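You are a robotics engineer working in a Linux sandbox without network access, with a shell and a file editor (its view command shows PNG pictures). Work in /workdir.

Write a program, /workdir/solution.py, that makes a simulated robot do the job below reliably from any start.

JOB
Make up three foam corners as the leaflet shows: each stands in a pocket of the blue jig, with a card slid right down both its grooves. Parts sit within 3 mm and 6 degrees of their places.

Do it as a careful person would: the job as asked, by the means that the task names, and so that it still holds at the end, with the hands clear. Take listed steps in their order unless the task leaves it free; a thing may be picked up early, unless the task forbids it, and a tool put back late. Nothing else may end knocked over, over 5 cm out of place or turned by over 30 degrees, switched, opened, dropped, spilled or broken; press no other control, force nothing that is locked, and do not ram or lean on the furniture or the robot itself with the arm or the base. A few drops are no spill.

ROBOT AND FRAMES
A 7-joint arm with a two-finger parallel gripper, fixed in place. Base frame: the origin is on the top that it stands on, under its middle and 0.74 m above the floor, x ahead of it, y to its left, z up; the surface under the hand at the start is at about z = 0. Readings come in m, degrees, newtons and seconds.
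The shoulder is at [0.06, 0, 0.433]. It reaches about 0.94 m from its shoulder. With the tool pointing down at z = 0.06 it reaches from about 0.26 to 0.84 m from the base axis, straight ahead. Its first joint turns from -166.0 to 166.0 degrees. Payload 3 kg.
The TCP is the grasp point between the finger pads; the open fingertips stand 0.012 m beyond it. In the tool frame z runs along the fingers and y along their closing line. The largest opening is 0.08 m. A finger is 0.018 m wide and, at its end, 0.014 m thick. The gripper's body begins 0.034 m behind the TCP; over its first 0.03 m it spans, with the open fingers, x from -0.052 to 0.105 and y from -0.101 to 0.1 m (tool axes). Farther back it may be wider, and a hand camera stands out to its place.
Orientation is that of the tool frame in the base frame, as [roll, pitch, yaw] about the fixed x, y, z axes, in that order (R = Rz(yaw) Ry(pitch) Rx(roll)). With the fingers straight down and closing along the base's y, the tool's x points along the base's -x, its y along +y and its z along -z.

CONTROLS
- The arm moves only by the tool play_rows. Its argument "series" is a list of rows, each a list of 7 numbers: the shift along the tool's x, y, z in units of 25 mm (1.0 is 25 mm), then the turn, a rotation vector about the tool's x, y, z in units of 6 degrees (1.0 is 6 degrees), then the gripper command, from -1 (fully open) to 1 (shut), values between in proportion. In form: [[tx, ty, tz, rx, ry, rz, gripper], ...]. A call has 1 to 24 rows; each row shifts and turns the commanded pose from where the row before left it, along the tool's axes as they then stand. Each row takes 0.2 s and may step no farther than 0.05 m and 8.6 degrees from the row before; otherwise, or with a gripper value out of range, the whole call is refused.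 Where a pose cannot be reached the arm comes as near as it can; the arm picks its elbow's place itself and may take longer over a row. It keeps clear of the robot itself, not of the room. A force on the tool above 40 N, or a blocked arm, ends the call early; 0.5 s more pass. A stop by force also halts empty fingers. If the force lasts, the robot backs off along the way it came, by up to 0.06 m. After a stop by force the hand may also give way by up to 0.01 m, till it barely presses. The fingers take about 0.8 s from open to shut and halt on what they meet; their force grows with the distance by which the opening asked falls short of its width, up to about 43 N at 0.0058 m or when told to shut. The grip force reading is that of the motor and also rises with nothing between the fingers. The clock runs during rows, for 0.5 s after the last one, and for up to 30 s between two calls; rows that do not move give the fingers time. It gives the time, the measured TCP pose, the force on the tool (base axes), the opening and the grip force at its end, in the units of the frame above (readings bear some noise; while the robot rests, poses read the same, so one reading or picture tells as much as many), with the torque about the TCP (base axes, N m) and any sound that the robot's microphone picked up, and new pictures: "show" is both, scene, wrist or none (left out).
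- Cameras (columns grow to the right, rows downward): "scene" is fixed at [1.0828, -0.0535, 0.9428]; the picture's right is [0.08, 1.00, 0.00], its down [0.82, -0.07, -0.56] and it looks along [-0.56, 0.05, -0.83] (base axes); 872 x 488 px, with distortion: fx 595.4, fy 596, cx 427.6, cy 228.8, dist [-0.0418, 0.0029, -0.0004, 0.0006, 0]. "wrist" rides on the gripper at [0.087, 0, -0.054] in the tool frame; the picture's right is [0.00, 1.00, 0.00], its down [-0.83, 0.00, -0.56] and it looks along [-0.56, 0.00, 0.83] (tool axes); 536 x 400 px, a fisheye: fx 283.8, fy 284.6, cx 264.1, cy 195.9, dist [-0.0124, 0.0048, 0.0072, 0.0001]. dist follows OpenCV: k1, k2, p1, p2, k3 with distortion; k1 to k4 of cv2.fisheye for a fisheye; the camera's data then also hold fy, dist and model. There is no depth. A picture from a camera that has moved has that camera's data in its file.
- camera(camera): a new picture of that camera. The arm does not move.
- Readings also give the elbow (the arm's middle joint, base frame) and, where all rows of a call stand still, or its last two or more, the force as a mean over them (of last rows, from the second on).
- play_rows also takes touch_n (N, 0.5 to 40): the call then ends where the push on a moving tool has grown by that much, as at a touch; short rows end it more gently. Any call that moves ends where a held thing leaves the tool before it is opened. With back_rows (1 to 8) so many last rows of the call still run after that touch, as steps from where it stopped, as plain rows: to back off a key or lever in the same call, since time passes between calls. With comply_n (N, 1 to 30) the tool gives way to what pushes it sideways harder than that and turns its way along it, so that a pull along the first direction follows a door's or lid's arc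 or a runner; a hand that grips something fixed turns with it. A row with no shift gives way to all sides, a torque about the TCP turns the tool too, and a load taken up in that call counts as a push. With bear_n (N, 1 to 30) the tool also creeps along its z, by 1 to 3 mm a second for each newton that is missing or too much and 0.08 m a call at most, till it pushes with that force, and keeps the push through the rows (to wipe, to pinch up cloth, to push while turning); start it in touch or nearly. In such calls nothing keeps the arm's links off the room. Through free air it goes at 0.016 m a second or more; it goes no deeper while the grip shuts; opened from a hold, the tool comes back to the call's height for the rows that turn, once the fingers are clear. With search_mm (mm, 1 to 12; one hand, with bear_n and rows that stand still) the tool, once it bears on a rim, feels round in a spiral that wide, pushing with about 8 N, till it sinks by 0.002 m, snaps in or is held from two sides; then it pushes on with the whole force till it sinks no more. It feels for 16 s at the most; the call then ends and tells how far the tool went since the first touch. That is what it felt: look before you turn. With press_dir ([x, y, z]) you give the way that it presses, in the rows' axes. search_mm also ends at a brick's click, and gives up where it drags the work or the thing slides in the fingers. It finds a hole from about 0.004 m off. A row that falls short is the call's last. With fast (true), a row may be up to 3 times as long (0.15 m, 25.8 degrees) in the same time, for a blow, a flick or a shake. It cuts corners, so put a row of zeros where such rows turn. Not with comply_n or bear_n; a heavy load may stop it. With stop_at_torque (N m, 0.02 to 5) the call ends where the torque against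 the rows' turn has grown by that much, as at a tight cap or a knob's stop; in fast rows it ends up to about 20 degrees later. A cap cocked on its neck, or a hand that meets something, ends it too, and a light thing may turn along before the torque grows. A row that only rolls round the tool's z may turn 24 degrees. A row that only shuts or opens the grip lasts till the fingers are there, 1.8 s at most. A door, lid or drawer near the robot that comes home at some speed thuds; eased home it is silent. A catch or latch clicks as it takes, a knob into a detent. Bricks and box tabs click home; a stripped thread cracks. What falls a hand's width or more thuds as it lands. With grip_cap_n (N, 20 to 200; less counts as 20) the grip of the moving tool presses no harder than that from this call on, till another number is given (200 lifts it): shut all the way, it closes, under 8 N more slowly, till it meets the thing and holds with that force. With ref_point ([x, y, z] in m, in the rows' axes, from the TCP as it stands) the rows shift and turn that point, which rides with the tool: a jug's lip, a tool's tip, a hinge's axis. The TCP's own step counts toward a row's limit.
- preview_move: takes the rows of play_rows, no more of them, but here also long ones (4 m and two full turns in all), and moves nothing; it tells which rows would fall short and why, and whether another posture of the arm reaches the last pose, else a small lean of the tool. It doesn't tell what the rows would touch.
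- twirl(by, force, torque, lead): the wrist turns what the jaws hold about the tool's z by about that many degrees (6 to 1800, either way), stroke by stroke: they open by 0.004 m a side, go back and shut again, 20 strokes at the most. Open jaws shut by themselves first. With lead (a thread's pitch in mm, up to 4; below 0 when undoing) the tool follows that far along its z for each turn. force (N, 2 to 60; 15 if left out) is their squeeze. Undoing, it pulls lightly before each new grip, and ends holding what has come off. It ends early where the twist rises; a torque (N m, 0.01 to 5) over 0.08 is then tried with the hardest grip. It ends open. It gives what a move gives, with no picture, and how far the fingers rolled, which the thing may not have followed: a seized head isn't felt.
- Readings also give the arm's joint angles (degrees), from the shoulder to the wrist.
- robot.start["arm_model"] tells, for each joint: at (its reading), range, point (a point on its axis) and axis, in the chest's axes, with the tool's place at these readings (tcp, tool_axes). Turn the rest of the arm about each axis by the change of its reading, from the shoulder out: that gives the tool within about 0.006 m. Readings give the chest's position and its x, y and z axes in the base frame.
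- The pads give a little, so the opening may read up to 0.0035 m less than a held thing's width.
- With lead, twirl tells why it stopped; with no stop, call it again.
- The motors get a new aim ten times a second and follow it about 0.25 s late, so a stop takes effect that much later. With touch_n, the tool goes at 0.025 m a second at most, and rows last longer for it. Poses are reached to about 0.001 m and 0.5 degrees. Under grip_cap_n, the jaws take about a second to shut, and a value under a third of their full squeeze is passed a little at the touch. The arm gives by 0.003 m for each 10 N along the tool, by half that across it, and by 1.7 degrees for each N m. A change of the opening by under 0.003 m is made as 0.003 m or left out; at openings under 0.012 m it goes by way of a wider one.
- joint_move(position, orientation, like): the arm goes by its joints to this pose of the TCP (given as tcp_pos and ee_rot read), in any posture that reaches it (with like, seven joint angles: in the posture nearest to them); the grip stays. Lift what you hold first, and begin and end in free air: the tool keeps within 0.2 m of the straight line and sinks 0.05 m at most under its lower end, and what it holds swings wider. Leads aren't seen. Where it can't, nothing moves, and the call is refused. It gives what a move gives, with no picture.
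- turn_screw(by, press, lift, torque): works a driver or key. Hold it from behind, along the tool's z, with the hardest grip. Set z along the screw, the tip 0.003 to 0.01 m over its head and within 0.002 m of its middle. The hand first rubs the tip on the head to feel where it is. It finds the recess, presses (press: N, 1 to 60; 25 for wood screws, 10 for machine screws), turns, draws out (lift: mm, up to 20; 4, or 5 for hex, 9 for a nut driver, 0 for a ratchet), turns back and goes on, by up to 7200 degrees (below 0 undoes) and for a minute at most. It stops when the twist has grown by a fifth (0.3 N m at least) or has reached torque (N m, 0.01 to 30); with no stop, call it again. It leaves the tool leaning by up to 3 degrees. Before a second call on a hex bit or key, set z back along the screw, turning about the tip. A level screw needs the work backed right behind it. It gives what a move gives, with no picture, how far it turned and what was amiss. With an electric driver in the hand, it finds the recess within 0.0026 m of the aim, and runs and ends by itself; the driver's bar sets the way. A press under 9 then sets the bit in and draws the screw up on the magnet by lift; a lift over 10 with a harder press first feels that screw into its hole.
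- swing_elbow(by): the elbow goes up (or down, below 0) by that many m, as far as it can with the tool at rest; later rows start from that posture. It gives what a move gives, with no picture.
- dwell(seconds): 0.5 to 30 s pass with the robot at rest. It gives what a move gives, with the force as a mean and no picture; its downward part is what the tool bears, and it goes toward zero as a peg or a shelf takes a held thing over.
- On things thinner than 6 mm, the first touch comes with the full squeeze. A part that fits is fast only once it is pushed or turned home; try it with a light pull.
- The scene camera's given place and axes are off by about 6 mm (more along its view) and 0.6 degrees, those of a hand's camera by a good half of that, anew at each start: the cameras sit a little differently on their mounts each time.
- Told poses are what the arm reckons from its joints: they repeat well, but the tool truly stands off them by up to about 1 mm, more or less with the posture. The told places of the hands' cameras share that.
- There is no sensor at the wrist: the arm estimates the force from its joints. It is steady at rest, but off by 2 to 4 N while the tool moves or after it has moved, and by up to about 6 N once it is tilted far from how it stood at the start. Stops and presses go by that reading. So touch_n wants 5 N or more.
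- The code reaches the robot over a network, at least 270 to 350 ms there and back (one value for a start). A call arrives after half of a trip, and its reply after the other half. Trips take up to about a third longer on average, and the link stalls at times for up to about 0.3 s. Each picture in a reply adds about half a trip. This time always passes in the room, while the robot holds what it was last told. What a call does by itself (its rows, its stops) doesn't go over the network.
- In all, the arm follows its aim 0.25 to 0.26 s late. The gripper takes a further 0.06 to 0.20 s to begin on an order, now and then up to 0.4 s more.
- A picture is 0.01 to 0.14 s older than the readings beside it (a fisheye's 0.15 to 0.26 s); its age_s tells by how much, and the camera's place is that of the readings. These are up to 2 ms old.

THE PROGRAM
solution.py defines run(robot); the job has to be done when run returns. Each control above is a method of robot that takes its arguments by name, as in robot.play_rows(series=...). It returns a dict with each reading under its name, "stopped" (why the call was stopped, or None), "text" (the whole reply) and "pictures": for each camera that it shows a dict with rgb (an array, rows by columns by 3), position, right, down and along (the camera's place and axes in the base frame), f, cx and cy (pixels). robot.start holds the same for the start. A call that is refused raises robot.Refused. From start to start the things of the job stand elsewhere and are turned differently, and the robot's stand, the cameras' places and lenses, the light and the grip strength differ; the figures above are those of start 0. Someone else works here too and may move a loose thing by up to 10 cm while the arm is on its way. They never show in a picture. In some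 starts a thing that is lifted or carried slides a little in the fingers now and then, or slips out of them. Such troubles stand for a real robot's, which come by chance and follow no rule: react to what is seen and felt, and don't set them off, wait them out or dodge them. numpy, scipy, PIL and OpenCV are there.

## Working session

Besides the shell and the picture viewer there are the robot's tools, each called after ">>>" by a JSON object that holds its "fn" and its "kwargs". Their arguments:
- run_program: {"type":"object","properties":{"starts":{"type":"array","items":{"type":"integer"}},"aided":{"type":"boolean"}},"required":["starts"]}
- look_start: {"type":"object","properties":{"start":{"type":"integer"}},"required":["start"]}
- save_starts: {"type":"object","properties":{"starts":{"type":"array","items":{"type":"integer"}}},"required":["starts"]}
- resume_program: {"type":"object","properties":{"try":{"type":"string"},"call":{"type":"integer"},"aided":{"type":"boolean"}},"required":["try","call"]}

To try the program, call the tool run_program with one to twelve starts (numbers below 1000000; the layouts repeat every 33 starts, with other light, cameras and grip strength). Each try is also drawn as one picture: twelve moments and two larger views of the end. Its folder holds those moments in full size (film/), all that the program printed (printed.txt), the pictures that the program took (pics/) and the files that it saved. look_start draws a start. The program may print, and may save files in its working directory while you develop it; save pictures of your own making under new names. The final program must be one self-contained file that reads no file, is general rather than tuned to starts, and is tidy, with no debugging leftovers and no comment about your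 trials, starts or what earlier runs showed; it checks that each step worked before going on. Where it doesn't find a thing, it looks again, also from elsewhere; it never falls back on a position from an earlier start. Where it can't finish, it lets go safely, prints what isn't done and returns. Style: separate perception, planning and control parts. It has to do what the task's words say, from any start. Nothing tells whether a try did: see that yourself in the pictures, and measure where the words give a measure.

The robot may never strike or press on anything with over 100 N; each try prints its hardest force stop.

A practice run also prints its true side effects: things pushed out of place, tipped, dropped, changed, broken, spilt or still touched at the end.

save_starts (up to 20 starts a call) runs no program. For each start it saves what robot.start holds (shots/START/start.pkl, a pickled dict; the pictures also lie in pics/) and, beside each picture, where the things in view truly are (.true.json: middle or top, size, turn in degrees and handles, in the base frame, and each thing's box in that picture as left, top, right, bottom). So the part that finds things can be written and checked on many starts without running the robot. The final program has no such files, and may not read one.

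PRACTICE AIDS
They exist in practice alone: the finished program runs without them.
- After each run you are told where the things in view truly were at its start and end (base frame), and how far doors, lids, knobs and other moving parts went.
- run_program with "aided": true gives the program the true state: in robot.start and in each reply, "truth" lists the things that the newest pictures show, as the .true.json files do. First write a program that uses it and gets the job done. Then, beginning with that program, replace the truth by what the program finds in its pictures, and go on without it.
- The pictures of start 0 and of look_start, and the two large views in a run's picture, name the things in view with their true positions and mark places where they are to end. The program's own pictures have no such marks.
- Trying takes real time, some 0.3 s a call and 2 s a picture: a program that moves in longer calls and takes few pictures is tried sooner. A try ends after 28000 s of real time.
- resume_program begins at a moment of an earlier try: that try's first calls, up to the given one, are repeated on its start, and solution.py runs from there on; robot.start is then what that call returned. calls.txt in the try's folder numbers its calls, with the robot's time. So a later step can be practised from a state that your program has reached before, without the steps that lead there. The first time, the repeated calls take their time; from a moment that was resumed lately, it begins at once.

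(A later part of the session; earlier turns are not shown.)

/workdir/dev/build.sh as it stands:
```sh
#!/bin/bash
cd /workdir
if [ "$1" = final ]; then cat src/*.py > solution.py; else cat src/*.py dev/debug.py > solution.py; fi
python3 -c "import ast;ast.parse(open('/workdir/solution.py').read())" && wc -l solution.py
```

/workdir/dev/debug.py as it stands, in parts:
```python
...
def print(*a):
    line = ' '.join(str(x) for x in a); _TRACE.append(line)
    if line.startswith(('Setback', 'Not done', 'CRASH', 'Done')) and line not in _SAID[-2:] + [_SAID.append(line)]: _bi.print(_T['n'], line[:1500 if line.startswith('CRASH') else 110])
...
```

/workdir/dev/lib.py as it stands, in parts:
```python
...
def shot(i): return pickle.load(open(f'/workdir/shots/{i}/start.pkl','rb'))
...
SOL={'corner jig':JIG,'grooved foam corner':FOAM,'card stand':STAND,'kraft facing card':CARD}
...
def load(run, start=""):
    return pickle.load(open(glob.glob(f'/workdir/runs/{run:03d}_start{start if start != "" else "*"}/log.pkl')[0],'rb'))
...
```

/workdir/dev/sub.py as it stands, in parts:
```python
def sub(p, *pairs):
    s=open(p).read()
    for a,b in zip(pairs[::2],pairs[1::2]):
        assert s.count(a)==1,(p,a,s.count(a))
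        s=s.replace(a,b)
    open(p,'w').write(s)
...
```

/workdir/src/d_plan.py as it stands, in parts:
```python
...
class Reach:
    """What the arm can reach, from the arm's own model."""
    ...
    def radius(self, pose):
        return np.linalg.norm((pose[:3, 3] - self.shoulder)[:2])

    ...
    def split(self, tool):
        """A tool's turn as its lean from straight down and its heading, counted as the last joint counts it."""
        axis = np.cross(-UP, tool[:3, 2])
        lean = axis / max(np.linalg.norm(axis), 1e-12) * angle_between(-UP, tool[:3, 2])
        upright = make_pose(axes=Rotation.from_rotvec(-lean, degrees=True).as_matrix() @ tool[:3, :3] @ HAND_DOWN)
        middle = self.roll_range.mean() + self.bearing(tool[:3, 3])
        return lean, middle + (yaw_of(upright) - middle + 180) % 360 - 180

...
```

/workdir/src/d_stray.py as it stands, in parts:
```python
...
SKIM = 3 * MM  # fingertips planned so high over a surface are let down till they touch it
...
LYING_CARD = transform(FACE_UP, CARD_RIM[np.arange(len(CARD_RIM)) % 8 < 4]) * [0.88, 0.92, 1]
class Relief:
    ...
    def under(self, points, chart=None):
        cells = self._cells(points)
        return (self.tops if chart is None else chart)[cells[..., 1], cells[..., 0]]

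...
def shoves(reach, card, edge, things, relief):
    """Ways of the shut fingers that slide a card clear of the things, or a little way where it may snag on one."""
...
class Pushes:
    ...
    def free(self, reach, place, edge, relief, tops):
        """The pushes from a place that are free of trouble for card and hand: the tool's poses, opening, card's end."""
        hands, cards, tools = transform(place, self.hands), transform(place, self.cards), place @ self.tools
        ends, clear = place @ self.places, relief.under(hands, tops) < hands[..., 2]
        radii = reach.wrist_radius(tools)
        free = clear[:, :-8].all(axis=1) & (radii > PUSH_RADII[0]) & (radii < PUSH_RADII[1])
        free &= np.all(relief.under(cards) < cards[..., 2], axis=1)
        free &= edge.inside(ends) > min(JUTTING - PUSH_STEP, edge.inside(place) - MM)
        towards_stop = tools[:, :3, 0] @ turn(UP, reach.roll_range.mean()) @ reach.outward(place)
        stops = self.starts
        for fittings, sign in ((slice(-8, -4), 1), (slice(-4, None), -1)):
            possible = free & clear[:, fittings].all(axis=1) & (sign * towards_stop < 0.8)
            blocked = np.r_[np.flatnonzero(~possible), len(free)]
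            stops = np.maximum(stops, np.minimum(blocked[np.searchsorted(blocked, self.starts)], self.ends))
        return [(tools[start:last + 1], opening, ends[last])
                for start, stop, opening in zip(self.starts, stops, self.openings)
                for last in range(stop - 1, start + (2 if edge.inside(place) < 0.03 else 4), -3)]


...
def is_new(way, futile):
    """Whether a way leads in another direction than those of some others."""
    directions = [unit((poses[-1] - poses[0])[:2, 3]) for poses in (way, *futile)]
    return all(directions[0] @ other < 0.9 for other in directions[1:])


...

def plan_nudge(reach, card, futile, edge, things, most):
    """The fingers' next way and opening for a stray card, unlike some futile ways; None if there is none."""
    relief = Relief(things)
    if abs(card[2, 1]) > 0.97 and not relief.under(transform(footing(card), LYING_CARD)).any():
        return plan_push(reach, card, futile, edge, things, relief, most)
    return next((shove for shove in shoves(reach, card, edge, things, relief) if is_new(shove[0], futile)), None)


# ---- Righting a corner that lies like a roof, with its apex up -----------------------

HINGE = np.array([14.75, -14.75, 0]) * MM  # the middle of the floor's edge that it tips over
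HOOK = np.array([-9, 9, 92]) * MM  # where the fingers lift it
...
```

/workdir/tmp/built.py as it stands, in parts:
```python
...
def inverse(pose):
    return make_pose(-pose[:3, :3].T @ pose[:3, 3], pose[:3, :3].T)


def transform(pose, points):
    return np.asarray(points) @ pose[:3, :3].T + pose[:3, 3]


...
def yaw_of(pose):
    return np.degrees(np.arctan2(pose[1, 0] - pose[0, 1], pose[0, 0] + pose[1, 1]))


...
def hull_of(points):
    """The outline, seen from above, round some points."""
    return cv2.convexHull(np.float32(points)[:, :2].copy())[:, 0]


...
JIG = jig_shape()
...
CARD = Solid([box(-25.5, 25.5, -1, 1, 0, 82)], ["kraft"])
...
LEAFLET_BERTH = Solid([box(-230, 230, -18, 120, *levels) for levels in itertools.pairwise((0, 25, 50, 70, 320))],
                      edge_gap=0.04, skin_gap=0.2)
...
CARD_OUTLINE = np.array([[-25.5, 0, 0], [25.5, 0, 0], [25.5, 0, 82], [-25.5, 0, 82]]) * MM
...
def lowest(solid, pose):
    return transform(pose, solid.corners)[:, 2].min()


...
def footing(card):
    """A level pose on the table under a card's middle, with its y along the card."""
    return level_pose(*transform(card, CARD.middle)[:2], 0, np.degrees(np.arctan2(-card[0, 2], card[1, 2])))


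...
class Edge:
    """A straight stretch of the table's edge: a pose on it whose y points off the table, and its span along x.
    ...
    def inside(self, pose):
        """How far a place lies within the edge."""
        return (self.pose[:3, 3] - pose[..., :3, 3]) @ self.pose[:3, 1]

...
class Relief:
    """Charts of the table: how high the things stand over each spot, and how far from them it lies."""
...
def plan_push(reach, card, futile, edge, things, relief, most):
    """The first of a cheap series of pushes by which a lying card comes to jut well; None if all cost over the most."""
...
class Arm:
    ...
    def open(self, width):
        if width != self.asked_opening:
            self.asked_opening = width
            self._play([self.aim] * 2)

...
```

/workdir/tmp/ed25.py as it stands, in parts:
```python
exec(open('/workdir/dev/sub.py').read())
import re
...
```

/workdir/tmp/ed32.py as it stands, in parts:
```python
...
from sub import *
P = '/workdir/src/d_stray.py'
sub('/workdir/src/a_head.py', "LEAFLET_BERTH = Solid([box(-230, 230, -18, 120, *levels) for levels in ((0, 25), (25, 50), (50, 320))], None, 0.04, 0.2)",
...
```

```bash
cd /workdir; cat src/a_head.py; cat tmp/t.py; cat dev/tnudge.py
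```

```text
"""Make up three foam corners: stand each in a pocket of the jig and slide a card down both its grooves.

The parts of this file, each of which builds on those before it:
  Geometry     poses, and the shapes of the things and of the hand
  Perception   finds the things by fitting those shapes to the edges and colours in pictures
  Planning     works out grips, ways and places without moving the robot
  Control      moves the arm and takes pictures
  Tracking     looks about and keeps what is known of where the things are
  The job      its steps, each with a check of its outcome, and what to do after a setback

Lengths are in metres and angles in degrees. A pose is a 4 x 4 matrix, in the base frame unless said otherwise.
A thing or part is a pair (shape, pose). A foam corner is called "foam" in names, to tell it from a shape's corners.
"""
import contextlib
import heapq
import itertools

import cv2
import numpy as np
from scipy.ndimage import gaussian_filter
from scipy.optimize import least_squares
from scipy.spatial.transform import Rotation
from scipy.stats import siegelslopes

MM = 0.001
UP = np.array([0.0, 0.0, 1.0])


class Trouble(Exception):
    """A step of the job could not be done."""


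class DeadEnd(Trouble):
    """A step of the job could not be done, and trying it again at once is of no use."""


# ======================================================================================
# Geometry
# ======================================================================================

# ---- Poses ---------------------------------------------------------------------------

def turn(axis, degrees):
    return Rotation.from_rotvec(np.radians(degrees) * np.asarray(axis, float)).as_matrix()


def make_pose(position=(0, 0, 0), axes=np.eye(3)):
    pose = np.eye(4)
    pose[:3, :3], pose[:3, 3] = axes, position
    return pose


def level_pose(x, y, z, yaw=0.0):
    return make_pose((x, y, z), turn(UP, yaw))


def inverse(pose):
    return make_pose(-pose[:3, :3].T @ pose[:3, 3], pose[:3, :3].T)


def transform(pose, points):
    return np.asarray(points) @ pose[:3, :3].T + pose[:3, 3]


def turn_about(point, axis, degrees):
    return make_pose(point, turn(axis, degrees)) @ make_pose(-point)


def shifted(pose, offset):
    return make_pose(pose[:3, 3] + offset, pose[:3, :3])


def backed_off(tool, distance):
    return tool @ make_pose((0, 0, -distance))


def at_height(pose, height):
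    return shifted(pose, (height - pose[2, 3]) * UP)


def step_pose(step):
    """The pose of a step [x, y, z, rotation vector in degrees]."""
    return make_pose(step[:3], Rotation.from_rotvec(step[3:], degrees=True).as_matrix())


def step_between(first, second):
    """The step, in the axes of the first pose, that leads to the second."""
    change = inverse(first) @ second
    return np.r_[change[:3, 3], Rotation.from_matrix(change[:3, :3]).as_rotvec(degrees=True)]


def apart(first, second):
    """Distance and angle between two poses."""
    step = step_between(first, second)
    return np.linalg.norm(step[:3]), np.linalg.norm(step[3:])


def yaw_of(pose):
    return np.degrees(np.arctan2(pose[1, 0] - pose[0, 1], pose[0, 0] + pose[1, 1]))


def angle_between(first, second):
    return np.degrees(np.arctan2(np.linalg.norm(np.cross(first, second)), np.dot(first, second)))


def tilt_of(pose):
    return angle_between(pose[:3, 2], UP)


def lean_of(tool):
    return angle_between(tool[:3, 2], -UP)


def unit(vectors):
    return vectors / np.linalg.norm(vectors, axis=-1, keepdims=True)


def levelled(pose):
    """The level pose on the table under a pose."""
    return level_pose(*pose[:2, 3], 0, yaw_of(pose))


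def around(pose, radius):
    """A square area of the table: its least and its greatest x and y."""
    return pose[:2, 3] + np.array([[-radius], [radius]])


def hull_of(points):
    """The outline, seen from above, round some points."""
    return cv2.convexHull(np.float32(points)[:, :2].copy())[:, 0]


def depth_within(points, position):
    """How far, seen from above, a position lies within the outline round some points (below 0 outside)."""
    return cv2.pointPolygonTest(hull_of(points), position[:2].tolist(), True)


# ---- Shapes --------------------------------------------------------------------------

FAR = 0.04  # gaps wider than this aren't told apart


def prism(outline, low, high):
    """An upright convex prism from measures in millimetres, its outline made anticlockwise."""
    outline = np.array(outline, float) * MM
    following = np.roll(outline, -1, axis=0)
    if np.sum(outline[:, 0] * following[:, 1] - outline[:, 1] * following[:, 0]) < 0:
        outline = outline[::-1]
    return outline, low * MM, high * MM


def box(x0, x1, y0, y1, z0, z1):
    return prism([(x0, y0), (x1, y0), (x1, y1), (x0, y1)], z0, z1)


class Solid:
    """A rigid shape made of prisms, with points along its outer edges and over its faces."""

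    def __init__(self, prisms, colours=None, edge_gap=3 * MM, skin_gap=8 * MM):
        self.prisms = prisms
        self.hulls = [self._planes(*p) for p in prisms]
        self.corners = np.array([[*xy, z] for outline, *levels in prisms for xy in outline for z in levels])
        self.size = np.ptp(self.corners, axis=0)
        self.middle = self.corners.min(axis=0) + self.size / 2
        self.edge_points, self.edge_ways, self.edge_faces = self._edges(np.broadcast_to(edge_gap, len(prisms)))
        self.skin, self.skin_normals, owners = self._skin(skin_gap)
        self.skin_colours = np.array(colours or [""] * len(prisms))[owners]

    @staticmethod
    def _planes(outline, low, high):
        sides = np.roll(outline, -1, axis=0) - outline
        normals = unit(np.c_[sides[:, 1], -sides[:, 0], np.zeros(len(sides))])
        return np.vstack([normals, UP, -UP]), np.r_[(normals[:, :2] * outline).sum(axis=1), high, -low]

    def _edges(self, gaps):
        """Points along the outer edges, the ways of those edges, and the normals of the two faces at each."""
        found = []
        for (outline, low, high), (normals, _), gap in zip(self.prisms, self.hulls, gaps):
            for i, (a, b) in enumerate(zip(outline, np.roll(outline, -1, axis=0))):
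                for start, end, other in (([*a, high], [*b, high], UP), ([*a, low], [*b, low], -UP),
                                          ([*a, low], [*a, high], normals[(i - 1) % len(outline)])):
                    span = np.subtract(end, start)
                    count = max(1, round(np.linalg.norm(span) / gap))
                    found += [(start + span * (k + 0.5) / count, unit(span), normals[i], other)
                              for k in range(count)]
        points, ways, first, second = (np.array(column) for column in zip(*found))
        free = np.ones(len(points), bool)
        for one, other in ((first, second), (second, first)):
            free &= self.distance(points + 0.3 * MM * one - 0.1 * MM * other) > 0
        return points[free], ways[free], np.stack([first, second], axis=1)[free]

    def _skin(self, gap):
        """Points over the outer faces, their normals, and the prisms that they belong to."""
        def spread(length):
            count = max(1, round(length / gap))
            return (np.arange(count) + 0.5) / count * length

        found = []
        for owner, ((outline, low, high), (normals, limits)) in enumerate(zip(self.prisms, self.hulls)):
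            for a, b, normal in zip(outline, np.roll(outline, -1, axis=0), normals):
                found += [([*(a + unit(b - a) * s), low + h], normal, owner)
                          for s in spread(np.linalg.norm(b - a)) for h in spread(high - low)]
            axes = np.array([unit(outline[1] - outline[0]), -normals[0, :2]])
            flat = outline @ axes.T
            for offset in itertools.product(*(spread(size) for size in np.ptp(flat, axis=0))):
                xy = (flat.min(axis=0) + offset) @ axes
                if np.all(normals[:-2, :2] @ xy < limits[:-2]):
                    found += [([*xy, high], UP, owner), ([*xy, low], -UP, owner)]
        points, normals, owners = (np.array(column) for column in zip(*found))
        free = self.distance(points + 0.3 * MM * normals) > 0
        return points[free], normals[free], owners[free]

    def distance(self, points):
        """How far points lie outside the shape (below 0 inside)."""
        return np.min([(points @ normals.T - limits).max(axis=1) for normals, limits in self.hulls], axis=0)

    def nearest(self, points):
        """How near the nearest of some points comes to the shape, but FAR at the most."""
        near = np.all(np.abs(points - self.middle) < self.size / 2 + FAR, axis=1)
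        return self.distance(points[near]).min(initial=FAR)

    def hides(self, points, eye, margin=-0.05 * MM):
        """Which points the shape, grown by the margin, hides from the eye."""
        hidden = np.zeros(len(points), bool)
        sight = eye - points
        for normals, limits in self.hulls:
            rate = sight @ normals.T
            rate[np.abs(rate) < 1e-12] = 1e-12
            crossing = (limits + margin - points @ normals.T) / rate
            enter = np.where(rate < 0, crossing, 0).max(axis=1)
            leave = np.where(rate > 0, crossing, 1).min(axis=1)
            hidden |= np.maximum(enter, 0) < np.minimum(leave, 1)
        return hidden


def foam_shape():
    """Origin under the middle; wall 0 runs along x at +y, wall 1 along y at -x."""
    def from_apex(outline, low, high):
        return prism([(u - 45, 45 - v) for u, v in outline], low, high)

    def block(u0, u1, v0, v1, low, high):
        return from_apex([(u0, v0), (u1, v0), (u1, v1), (u0, v1)], low, high)

    wall_and_lip = [(0, 90, 0, 20, 0, 100), (84, 90, 20, 24.8, 18, 92), (76, 90, 24.8, 29.5, 18, 92)]
    prisms = [block(*b) for b in wall_and_lip] + [block(*b[2:4], *b[:2], *b[4:]) for b in wall_and_lip]
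    prisms += [block(20, 30, 20, 30, 18, 92), block(24.8, 36, 24.8, 36, 18, 92),
               from_apex([(0, 0), (90, 0), (90, 29.5), (29.5, 90), (0, 90)], 0, 18)]
    return Solid(prisms, ["white"] * len(prisms))


def jig_shape():
    """Origin under the middle; a blue plate with three fences round each pocket."""
    prisms = [box(-172.5, 172.5, -60, 60, 0, 14)]
    along, across = unit(np.array([1.0, 1.0])), unit(np.array([1.0, -1.0]))
    for x in (-113, 0, 113):
        bar = [np.array([x, 0]) + along * a + across * b
               for a, b in ((-30.5, 27.4), (30.5, 27.4), (30.5, 34.4), (-30.5, 34.4))]
        prisms += [box(x - 50.7, x - 43.7, -44.3, 42.7, 14, 30), box(x - 42.7, x + 44.3, 43.7, 50.7, 14, 30),
                   prism(bar, 14, 26)]
    return Solid(prisms, ["blue"] + ["wood"] * 9, edge_gap=4 * MM)


def stand_shape():
    """Origin under the middle; a plate with a pair of rails for each card."""
    prisms = [box(-85, 85, -85, 85, 0, 6)]
    for x, y in itertools.product((-42, 42), (-55, 0, 55)):
        prisms += [box(x - 19, x + 19, y + side * 1.4, y + side * 8.4, 6, 24) for side in (-1, 1)]
    return Solid(prisms, ["wood"] * len(prisms), edge_gap=[3 * MM] + [12 * MM] * (len(prisms) - 1))


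def finger_shape(side):
    """One finger in the tool's frame, with the jaws shut."""
    return Solid([box(-9, 9, 0, side * 14, -10, 12), box(-10, 10, side * 4, side * 20, -20, -10),
                  box(-11, 11, side * 8, side * 27, -36, -20)], edge_gap=5 * MM)


FOAM = foam_shape()
JIG = jig_shape()
STAND = stand_shape()
CARD = Solid([box(-25.5, 25.5, -1, 1, 0, 82)], ["kraft"])
LEAFLET = Solid([box(-210, 210, 0, 2, 0, 300)], ["pale"], 6 * MM, 20 * MM)
LEAFLET_BERTH = Solid([box(-230, 230, -18, 120, *levels) for levels in itertools.pairwise((0, 25, 50, 70, 320))],
                      edge_gap=0.04, skin_gap=0.2)
FINGERS = {side: finger_shape(side) for side in (-1, 1)}
PALM = Solid([box(-21, 21, -101, 101, -60, -34), box(-32, 32, -103, 103, -125, -60)], edge_gap=8 * MM)
HAND_FITTINGS = Solid([box(-52, -20, -20, 20, -95, -50), box(72, 116, -20, 20, -90, -42),
                       box(30, 75, -10, 10, -112, -62), box(-55, 55, -55, 55, -270, -125)], edge_gap=8 * MM)
ROBOT_BODY = [(Solid([box(-150, 150, -220, 220, 0, 106)], edge_gap=0.2, skin_gap=0.2), np.eye(4))]

FINGERTIP = 12 * MM  # how far the fingers reach beyond the grasp point
RAIL_HEIGHT = 18 * MM
FOAM_HEIGHT, CARD_HEIGHT, CARD_WIDTH = 100 * MM, 82 * MM, 51 * MM
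WALL, WALL_AND_LIP = 20 * MM, 29.5 * MM  # a wall's thickness, and the same at its end
LIP_BEGINS = 76 * MM  # from the apex along a wall
APEX_FOOT = np.array([-45, 45, 0]) * MM
APEX = unit(APEX_FOOT)
WALL_WAYS = np.array([[1.0, 0, 0], [0, -1.0, 0]])
CARD_OUTLINE = np.array([[-25.5, 0, 0], [25.5, 0, 0], [25.5, 0, 82], [-25.5, 0, 82]]) * MM
LEAFLET_LEAN = turn([1, 0, 0], -30)
WORKSPACE = np.array([[-0.25, -0.85], [1.1, 0.85]])

# Where a corner stands in the jig's frame, and a card in a corner's and in the stand's frame.
POCKETS = [level_pose((x + 3.1) * MM, -3.1 * MM, 14 * MM) for x in (-113, 0, 113)]
GROOVES = [level_pose(12 * MM, 22.6 * MM, 18 * MM), level_pose(-22.6 * MM, -12 * MM, 18 * MM, 90)]
SLOTS = [level_pose(x * MM, y * MM, 6 * MM) for x, y in itertools.product((-42, 42), (-55, 0, 55))]


# ---- Shapes at poses -----------------------------------------------------------------

def placed(pose, parts):
    return [(solid, pose @ place) for solid, place in parts]


def cards_in(stand, slots):
    return [(CARD, stand @ SLOTS[i]) for i in slots]


def hand_parts(tool, opening):
    """The parts of the hand that its camera can see."""
    fingers = [(finger, tool @ make_pose((0, side * opening / 2, 0))) for side, finger in FINGERS.items()]
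    return [(PALM, tool), *fingers]


def whole_hand(tool, opening):
    return hand_parts(tool, opening) + [(HAND_FITTINGS, tool)]


def tall(things):
    """The things that reach higher than a carried corner's underside."""
    return [thing for thing in things if thing[0] not in (JIG, STAND)]


def points_of(parts):
    return np.vstack([transform(pose, points) for solid, pose in parts for points in (solid.edge_points, solid.skin)])


def gap_from(points, things):
    return min([solid.nearest(transform(inverse(pose), points)) for solid, pose in things], default=FAR)


def gap(parts, things):
    """The least gap between some parts and some things, both lists of (shape, pose)."""
    return gap_from(points_of(parts), things)


def lowest(solid, pose):
    return transform(pose, solid.corners)[:, 2].min()


def clearance(parts, things):
    """The least gap between some parts and the things or the table."""
    return min(gap(parts, things), *(lowest(*part) - 6 * MM for part in parts))


def footing(card):
    """A level pose on the table under a card's middle, with its y along the card."""
    return level_pose(*transform(card, CARD.middle)[:2], 0, np.degrees(np.arctan2(-card[0, 2], card[1, 2])))

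exec(open('/workdir/dev/tnudge.py').read().split("if __name__")[0])
ims = []
for run, st, idx in ((57, 22, (74, 84)), (57, 12, (18, 24)), (57, 10, (69,)), (56, 18, (22, 44)), (56, 8, (49,))):
    R = Reach(shot(st)); L = load(run, st)
    for i in idx:
        card, futile, ed, things = L[i]['plan']
        edge = Edge.__new__(Edge); edge.__dict__.update(ed); edge.outline = hull_of(edge.outline)
        things = [(SOL[n] if n else LEAFLET_BERTH, p) for n, p in things]
        ims.append(plot(card, edge, things + ROBOT_BODY, plan_nudge(R, card, [], edge, things, 99), '%d/%d/%d' % (run, st, i)))
cv2.imwrite('/workdir/tmp/n1.png', np.vstack([np.hstack(ims[j:j + 4]) for j in range(0, len(ims), 4)]))
exec(open('/workdir/dev/lib.py').read())
import time
def cases(runs):
    for run, st in runs:
        R = Reach(shot(st)); L = load(run, st); last = []
        for i, e in enumerate(L):
            if 'plan' not in e: continue
            card, futile, ed, things = e['plan']
            c = transform(card, CARD.middle)
            if any(np.linalg.norm(c - l) < 0.02 for l in last): continue
            last.append(c)
            edge = Edge.__new__(Edge); edge.__dict__.update(ed); edge.outline = hull_of(edge.outline)
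            yield (run, st, i), R, card, edge, [(SOL[n] if n else LEAFLET_BERTH, p) for n, p in things]
def plot(card, edge, things, way, label):
    c = transform(card, CARD.middle); S = 1.0
    im = np.full((400, 400, 3), 255, np.uint8)
    px = lambda p: np.int32((np.asarray(p)[..., :2] - c[:2]) * [1e3, -1e3] * S + 200)
    cv2.polylines(im, [px(edge.outline)], True, (0, 200, 0)); cv2.polylines(im, [px(transform(edge.pose, [[edge.span[0], 0, 0], [edge.span[1], 0, 0]]))], False, (0, 100, 0), 2)
    for s, p in things:
        for o, *lv in s.prisms: cv2.polylines(im, [cv2.convexHull(px(transform(p, [[*xy, z] for xy in o for z in lv])))], True, (0, 0, 200) if s is CARD else (120, 120, 120))
    cs = transform(card, CARD_OUTLINE); cv2.polylines(im, [px(cs)], True, (0, 140, 255), 2)
    for q in cs: cv2.putText(im, '%.0f' % (q[2] * 1e3), tuple(px(q).tolist()), 0, .4, (0, 0, 0))
    if way:
        cv2.polylines(im, [px(np.array([w[:3, 3] for w in way[0]]))], False, (255, 0, 0), 2)
        for side in (-1, 1): cv2.polylines(im, [px(transform(way[0][0], [[x * 0.009, side * (way[1] / 2 + y), 0] for x, y in ((-1, 0), (1, 0), (1, .014), (-1, .014))]))], True, (255, 0, 0))
    cv2.putText(im, label, (4, 14), 0, .45, (0, 0, 0)); cv2.rectangle(im, (0, 0), (399, 399), (0, 0, 0)); return im
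if __name__ == '__main__':
    ims = []
    for key, R, card, edge, things in cases(eval(sys.argv[1])):
        t0 = time.time(); n = plan_nudge(R, card, [], edge, things, 99); dt = time.time() - t0
        print(key, (transform(card, CARD.middle) * 1e3).round(), 'n%.0f' % np.degrees(np.arccos(abs(card[2, 1]))), 'cards', sum(s is CARD for s, _ in things), n and ('z%.0f' % (n[0][0][2, 3] * 1e3 - 12), n[1], round(apart(n[0][0], n[0][-1])[0] * 1e3), round(apart(n[0][0], n[0][-1])[1])), '%.1fs' % dt)
        ims.append(plot(card, edge, things, n, '%s %s' % (key, n and 'z%.0f' % (n[0][0][2, 3] * 1e3 - 12))))
    for k in range(0, len(ims), 20):
        part = ims[k:k + 20]; part += [np.zeros_like(ims[0])] * (-len(part) % 5)
        cv2.imwrite('/workdir/tmp/n%d.png' % (k // 20), np.vstack([np.hstack(part[j:j + 5]) for j in range(0, len(part), 5)]))
```

```bash
cd /workdir; cat > tmp/t2.py <<'EOF'
exec(open('/workdir/dev/tnudge.py').read().split("if __name__")[0])
np.set_printoptions(precision=3, suppress=True)
for run, st, idx in ((57, 22, (74, 84)),):
    R = Reach(shot(st)); L = load(run, st)
    for i in idx:
        card, futile, ed, things = L[i]['plan']
        edge = Edge.__new__(Edge); edge.__dict__.update(ed); edge.outline = hull_of(edge.outline)
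        things = [(SOL[n] if n else LEAFLET_BERTH, p) for n, p in things]
        jig = next(p for s, p in things if s is JIG)
        print('card in jig', (transform(inverse(jig) @ card, CARD_OUTLINE) * 1e3).round())
        print('jig', jig[:3, 3], yaw_of(jig))
        for s, p in things:
            print([k for k, v in SOL.items() if v is s], ((inverse(jig) @ p)[:3, 3] * 1e3).round(), round(yaw_of(inverse(jig) @ p)))
        print('radius', R.radius(footing(card)), edge.inside(footing(card)))
        rel = Relief(things)
        print(plan_push(R, card, [], edge, things, rel, 99) is not None)
EOF
python3 tmp/t2.py; cat src/d_plan.py | sed -n 1,200p
```

```text
card in jig [[ 25. 104.   9.]
 [ 58. 141.   1.]
 [120.  88.  10.]
 [ 86.  50.  18.]]
jig [ 0.432  0.369 -0.   ] 77.27707385250314
['corner jig'] [0. 0. 0.] 0
['card stand'] [-45. 254.   0.] 104
['grooved foam corner'] [-108.   -3.   14.] 0
['grooved foam corner'] [ 5. -3. 14.] 0
['grooved foam corner'] [116.  -3.  14.] 1
['kraft facing card'] [-131.  -15.   32.] 90
['kraft facing card'] [17. 20. 32.] 0
['kraft facing card'] [-18. -15.  32.] 90
['kraft facing card'] [-96.  19.  32.] 0
[] [-199. -162.    8.] 106
['kraft facing card'] [-109.  282.    6.] 104
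radius 0.5470921782178506 0.08910837086465503
True
card in jig [[120.  88.  10.]
 [ 86.  50.  17.]
 [ 25. 104.   9.]
 [ 58. 141.   1.]]
jig [ 0.432  0.369 -0.   ] 77.2629588108621
['corner jig'] [0. 0. 0.] 0
['card stand'] [-40. 395.   0.] 104
['grooved foam corner'] [-108.   -3.   14.] 0
['grooved foam corner'] [ 5. -3. 14.] 0
['grooved foam corner'] [117.  -4.  14.] 0
['kraft facing card'] [-130.  -15.   32.] 90
['kraft facing card'] [-96.  19.  32.] 0
['kraft facing card'] [17. 20. 32.] 0
['kraft facing card'] [-17. -15.  32.] 90
['kraft facing card'] [129.  19.  32.] 0
[] [-199. -163.    8.] 106
radius 0.5468955505231405 0.08913624677674262
True

# ======================================================================================
# Planning
# ======================================================================================

# ---- The arm's reach and its ways ----------------------------------------------------

HAND_DOWN = np.diag([-1.0, 1.0, -1.0])
TRAVEL_HEIGHT, CARRY_HEIGHT, SWING_HEIGHT, SEARCH_HEIGHT, OVER_LEAFLET = 0.19, 0.225, 0.26, 0.32, 0.36
INNER_RADIUS, CARD_RADIUS = 0.36, 0.33  # how near to the robot's axis the hand travels, and takes a card
LEAST_SPARE, MOST_LEAN, WIDEST_BEARING = 3 * MM, 56, 105
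FOAM_OPENING, CARD_OPENING, RAIL_OPENING = 46 * MM, 22 * MM, 30 * MM


class Reach:
    """What the arm can reach, from the arm's own model."""

    def __init__(self, start):
        model = start["arm_model"]
        points, along = np.array(model["point"]), np.array(model["tool_axes"])[2]
        self.shoulder = np.array(start["chest position"]) + points[0] @ np.array(start["chest axes"])
        self.upper_arm, self.forearm = np.linalg.norm([points[3] - points[0], points[4] - points[3]], axis=1)
        self.stretch = self.upper_arm + self.forearm
        self.least_bend = model["range"][5][0] + angle_between(points[4] - points[3], model["axis"][4])
        hand = np.array(model["tcp"]) - points[4]
        self.hand_length = abs(hand @ along)
        self.wrist_offset = np.sqrt(hand @ hand - self.hand_length ** 2)
        self.roll_range = -np.array(model["range"][6])[::-1]

    def spare(self, tool):
        """How much farther the arm could stretch at this pose of the tool."""
        back = self.shoulder - (tool[:3, 3] - self.hand_length * tool[:3, 2])
        height = back @ tool[:3, 2]
        return self.stretch - np.hypot(height, np.linalg.norm(back - height * tool[:3, 2]) - self.wrist_offset)

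    def radius(self, pose):
        return np.linalg.norm((pose[:3, 3] - self.shoulder)[:2])

    def wrist_radius(self, tools):
        wrists = tools[..., :2, 3] - self.hand_length * tools[..., :2, 2]
        return np.linalg.norm(wrists - self.shoulder[:2], axis=-1)

    def bearing(self, position):
        return np.degrees(np.arctan2(position[1] - self.shoulder[1], position[0] - self.shoulder[0]))

    def outward(self, pose):
        return unit((pose[:3, 3] - self.shoulder) * [1, 1, 0])

    def at_radius(self, tool, radius):
        return shifted(tool, self.outward(tool) * (radius - self.radius(tool)))

    def kept_out(self, tool, radius=INNER_RADIUS):
        """The pose, moved away from the robot's body if it lies inside the radius."""
        return self.at_radius(tool, max(radius, self.radius(tool)))

    def within(self, tool):
        """The pose, drawn in towards the robot as far as the arm needs to reach it."""
        while self.spare(tool) < LEAST_SPARE and self.radius(tool) > INNER_RADIUS:
            tool = self.at_radius(tool, self.radius(tool) - 3 * MM)
        return tool

    def split(self, tool):
        """A tool's turn as its lean from straight down and its heading, counted as the last joint counts it."""
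        axis = np.cross(-UP, tool[:3, 2])
        lean = axis / max(np.linalg.norm(axis), 1e-12) * angle_between(-UP, tool[:3, 2])
        upright = make_pose(axes=Rotation.from_rotvec(-lean, degrees=True).as_matrix() @ tool[:3, :3] @ HAND_DOWN)
        middle = self.roll_range.mean() + self.bearing(tool[:3, 3])
        return lean, middle + (yaw_of(upright) - middle + 180) % 360 - 180

    def roll_spare(self, tool):
        """About how many degrees the last joint stands from its nearer stop."""
        roll = self.split(tool)[1] - self.bearing(tool[:3, 3])
        return min(roll - self.roll_range[0], self.roll_range[1] - roll)

    def bend_spare(self, tool):
        """About how many degrees farther the hand could lean outwards at its wrist, with the elbow up."""
        outward = self.outward(tool)
        lean = np.arcsin(tool[:3, 2] @ outward)
        wrist = (tool[:3, 3] - self.shoulder - self.hand_length * tool[:3, 2]
                 - self.wrist_offset * (np.cos(lean) * outward + np.sin(lean) * UP))
        span = np.linalg.norm(wrist)
        corner = np.arccos(min(1, (span ** 2 + self.forearm ** 2 - self.upper_arm ** 2) / (2 * span * self.forearm)))
        return angle_between(wrist, -UP) - np.degrees(corner + lean) - self.least_bend

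    def allows(self, poses, stretch=LEAST_SPARE, roll=15):
        """Whether the arm can take all these poses of the tool with so much to spare."""
        return all(self.spare(tool) > stretch and self.roll_spare(tool) > roll and self.bend_spare(tool) > roll / 3
                   for tool in poses)

    def upright_place(self, tool):
        """The pose, moved to where the upper arm stands nearly upright, so that its roll hardly swings the hand."""
        return shifted(self.at_radius(at_height(tool, 0.4), 0.6), self.hand_length * (tool[:3, 2] + UP))

    def plain_posture(self, tool):
        """Rough joint angles for a pose, with the elbow straight up."""
        bearing = self.bearing(tool[:3, 3])
        return np.array([bearing, 10, 0, 110, 0, 60, bearing - self.split(tool)[1]])

    def path(self, start, goal, stride, turn_stride=8.0):
        """Poses along the straight line, the hand turning the way round that keeps its last joint in range."""
        (lean0, yaw0), (lean1, yaw1) = self.split(start), self.split(goal)
        if apart(start, goal)[1] < 20:
            yaw1 = yaw0 + (yaw1 - yaw0 + 180) % 360 - 180
        swing = np.hypot(np.linalg.norm(lean1 - lean0), yaw1 - yaw0) * 1.1
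        count = int(max(1, np.ceil(apart(start, goal)[0] / stride), np.ceil(swing / turn_stride)))
        least = min(self.radius(start), self.radius(goal), INNER_RADIUS) - MM

        def pose_at(part):
            lean = Rotation.from_rotvec(lean0 + part * (lean1 - lean0), degrees=True).as_matrix()
            axes = lean @ turn(UP, yaw0 + part * (yaw1 - yaw0)) @ HAND_DOWN
            return self.kept_out(make_pose(start[:3, 3] + part * (goal[:3, 3] - start[:3, 3]), axes), least)

        for count in range(count, 10 * count):
            poses = [pose_at(part) for part in np.arange(1, count + 1) / count]
            if max(np.linalg.norm((a - b)[:3, 3]) for a, b in zip(poses, [start] + poses)) < 1.15 * stride:
                break
        return poses


def viewpoint(reach, mount, target, heading, height, slope=60):
    """A pose of the tool at a height from which the hand's camera looks down a slope at a point, along a heading."""
    natural = np.degrees(np.arcsin(mount[2, 2]))
    outward = heading + (reach.bearing(target) - heading + 180) % 360 - 180
    options = itertools.product(np.linspace(heading, outward, 7), range(slope, 14, -7), (0, 20, -20, 40, -40))
    for way, tilt, pan in sorted(options, key=lambda o: abs(o[0] - heading) - 2 * o[1] + abs(o[2]) / 3):
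        upright = turn(UP, way + pan) @ HAND_DOWN
        axes = turn(upright[:, 1], tilt - natural) @ upright
        sight, tool = turn(UP, -pan) @ axes @ mount[:3, 2], make_pose(target - axes @ mount[:3, 3], axes)
        tool = reach.kept_out(shifted(tool, sight * (height - tool[2, 3]) / sight[2]))
        if reach.allows([tool], 0.015) and abs(reach.bearing(tool[:3, 3])) < WIDEST_BEARING:
            return tool
    raise Trouble("that place is too far away to look at")


def plan_crossing(reach, start, goal, height, obstacles):
    """Where the hand rises to and comes down from between two poses: at a height, or higher to clear obstacles."""
    for level in (height, OVER_LEAFLET):
        ends = [reach.within(reach.kept_out(at_height(pose, max(level, pose[2, 3])))) for pose in (start, goal)]
        if all(gap(whole_hand(pose, FOAM_OPENING), obstacles) > 0 for pose in reach.path(*ends, 0.05, 20)):
            break
    return ends


def hand_has_room(poses, opening, things, edge, margin=2 * MM):
    """Whether the hand keeps clear of the things and of the table, which ends at its edge, at all these poses."""
    rims = np.reshape([transform(pose, CARD.edge_points) for solid, pose in things if solid is CARD], (-1, 3))
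    for tool in poses:
        hand = whole_hand(tool, opening)
        points = points_of(hand)
        beyond, above = transform(inverse(edge.pose), points)[:, 1:].T
        if (np.maximum(beyond, above).min() < margin or gap_from(points, things + ROBOT_BODY) < margin
                or gap_from(rims, hand) < margin):
            return False
    return True


# ---- Corners -------------------------------------------------------------------------

LEVEL, STANDING, TUMBLED = 3, 8, 35  # grades of tilt


class Grasp:
    """A pinch on a corner's wall, or on its end with the lip. With a skew the corner swings square to the pads.

    It knows the tool's pose in the corner's frame, and the corner's in the tool's frame once it is held.
    """

    def __init__(self, wall, side, along, depth, pitch, skew=0):
        self.wall, self.skew, self.width = wall, skew, WALL if along < LIP_BEGINS else WALL_AND_LIP
        way = WALL_WAYS[wall]
        point = APEX_FOOT + along * way + self.width / 2 * WALL_WAYS[1 - wall] + (FOAM_HEIGHT - depth) * UP
        closing = np.cross(-UP, side * way)
        axes = turn(closing, side * pitch) @ np.c_[side * way, closing, -UP]
        self.tool = make_pose(point, turn(way, skew) @ axes)
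        self.held = inverse(make_pose(point, axes))
        self.cost = abs(pitch) + 2.5 * abs(skew) + 0.4 * abs(along - 56 * MM) / MM + 3 * (side < 0)
        self.upright = abs(pitch) <= 10


# Grasps for a corner that stands, for one that has tumbled, and for one that stands almost out of reach.
TOP_GRASPS = sorted((Grasp(wall, side, along * MM, 11 * MM, pitch, skew)
                     for wall, side, along in itertools.product((0, 1), (1, -1), (49, 56, 63))
                     for pitch in range(-45, 46, 5) for skew in range(-40, 41, 5)), key=lambda grasp: grasp.cost)
END_GRASPS = [Grasp(wall, side, 83 * MM, depth, -pitch) for pitch in (45, 36, 54, 90, 70, 110, 135, 126, 144)
              for wall, side, depth in itertools.product((0, 1), (-1, 1), (20 * MM, 50 * MM))]
NIPS = [Grasp(wall, side, along * MM, depth * MM, -pitch, skew)
        for along, depth in ((83, 12), (90, 8), (93, 6), (96, 4)) for skew in (0, 10, -10, 20, -20)
        for wall, side, pitch in itertools.product((0, 1), (1, -1), (35, 45, 54))]
RESTS = [np.eye(4), *(make_pose(45 * MM * UP, turn(np.cross(way, UP), 90)) @ make_pose(-FOAM.middle)
                      for way in WALL_WAYS)]


def grasp_fits(reach, grasp, foam, things):
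    """Whether the arm reaches a grasp, and the hand has room on its way in and after the pinch."""
    tool = foam @ grasp.tool
    if lean_of(tool) > MOST_LEAN or not reach.allows([tool], 0, 20):
        return False
    way_in = [backed_off(tool, d) for d in (0, 0.012, 0.024)]
    return (all(clearance(whole_hand(pose, FOAM_OPENING), [(FOAM, foam)]) > 2 * MM for pose in way_in)
            and clearance(whole_hand(foam @ inverse(grasp.held), grasp.width + 3 * MM), [(FOAM, foam)]) > 1 * MM
```

```bash
cd /workdir; cp -r src tmp/src_ctx14; cat > tmp/ed40.py <<'EOF'
exec(open('/workdir/dev/sub.py').read())
p='/workdir/src/d_stray.py'
s=open(p).read()
old=s[s.index('def plan_nudge('):s.index('# ---- Righting a corner')]
new='''def plan_nudge(reach, card, futile, edge, things, most):
    """The fingers' next way and opening for a stray card, unlike some futile ways; None if there is none."""
    relief, flat = Relief(things), abs(card[2, 1]) > 0.97
    if not flat or relief.under(transform(footing(card), LYING_CARD)).any():
        shove = next((shove for shove in shoves(reach, card, edge, things, relief) if is_new(shove[0], futile)), None)
        if shove or not flat or lowest(CARD, card) > SKIM:
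            return shove
    return plan_push(reach, card, futile, edge, things, relief, most)


'''
s=s.replace(old,new)
old='''        free &= np.all(relief.under(cards) < cards[..., 2], axis=1)
'''
new='''        free &= np.all(relief.under(cards) <= relief.under(transform(place, LYING_CARD)), axis=1)
'''
assert old in s
s=s.replace(old,new)
open(p,'w').write(s)
EOF
python3 tmp/ed40.py; dev/build.sh; head -30 dev/lib.py; python3 tmp/t.py
```

```text
3015 solution.py
import glob, os, json, pickle, sys
src=''.join(open(f).read() for f in sorted(glob.glob('/workdir/src/*.py')))
open('/workdir/tmp/built.py','w').write(src)
exec(compile(src,'/workdir/tmp/built.py','exec'))
sys.path.insert(0,'/workdir/dev')
from mont import mont
IDS=sorted(int(x) for x in os.listdir('/workdir/shots') if os.path.exists(f'/workdir/shots/{x}/start.pkl'))
def shot(i): return pickle.load(open(f'/workdir/shots/{i}/start.pkl','rb'))
def truth(i,cam='scene'): return json.load(open(f'/workdir/shots/{i}/pics/000_{cam}.true.json'))['things']
SOL={'corner jig':JIG,'grooved foam corner':FOAM,'card stand':STAND,'kraft facing card':CARD}
def tpose(t): return level_pose(t['centre'][0],t['centre'][1],t['centre'][2]-t['size'][2]/2,t['yaw'])
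def draw(view,items,scale=2,crop=None,label='',others=()):
    im=cv2.resize(np.clip(view.image,0,255).astype(np.uint8)[:,:,::-1],None,fx=scale,fy=scale,interpolation=cv2.INTER_CUBIC)
    for k,(s,p) in enumerate(items):
        for u in visible_edges(view,s,p,[o for j,o in enumerate(items) if j!=k]+list(others))[1]:
            cv2.circle(im,tuple(np.round((u+.5)*scale-.5).astype(int)),1 if scale>1.9 else 0,(0,0,255),-1)
    if crop: im=im[int(crop[1]*scale):int(crop[3]*scale),int(crop[0]*scale):int(crop[2]*scale)].copy()
    cv2.putText(im,str(label),(4,14),0,.5,(0,255,255),1)
    return im
np.set_printoptions(precision=2,suppress=True,linewidth=170)
def load(run, start=""):
    return pickle.load(open(glob.glob(f'/workdir/runs/{run:03d}_start{start if start != "" else "*"}/log.pkl')[0],'rb'))
def lview(e):
    v=View(e['pic'],e['cast'],e['told'],e['error'],e['tool'],e['opening']); return v
def lfits(e): return [(SOL[f['name']],f['pose']) for f in e['fits']]
```

View /workdir/tmp/n1.png

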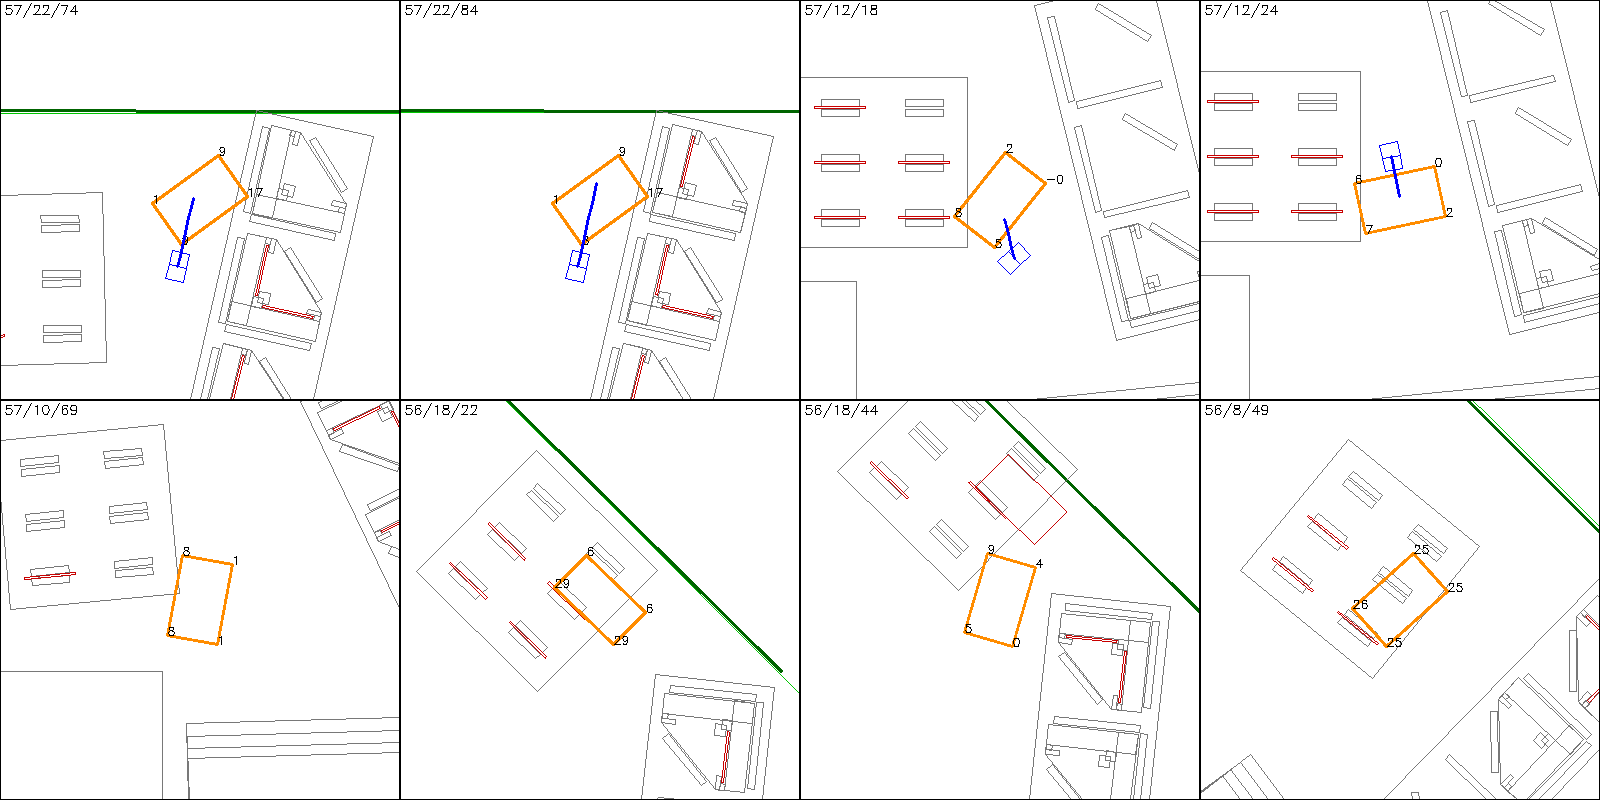

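```bash
cd /workdir; python3 dev/lint.py | tail -9; dev/build.sh final; grep -n -i "truth\|debug\|inject\|pickle\|open(" solution.py | head; md5sum solution.py
```

```text
UNUSED ['run']
DUP set()
NODOC ['merits', 'merits', 'line_up', 'line_up']
TIGHT 41 turn(axis, degrees):
TIGHT 308 placed(pose, parts):
TIGHT 364 ramp(values, low, hi
TIGHT 658 Kind:
TIGHT 769 table_outline(view):
2903 lines
2903 solution.py
1971:    def open(self, width):
2397:        self.arm.open({FOAM: FOAM_OPENING, CARD: 10 * MM, STAND: RAIL_OPENING}[self.held])
2427:        self.arm.open(opening)
2437:        self.arm.open(FOAM_OPENING)
2480:        self.arm.open(0.0)
2489:        self.arm.open(SADDLE_OPENING)
2494:        self.arm.open(FULL_OPENING)
2622:        self.arm.open(RAIL_OPENING)
2674:        self.arm.open(CARD_OPENING)
2714:        self.arm.open(SCOOP_OPENING)
e80b40ba62bd4211adaeb8d05ca4f8ab  solution.py
```

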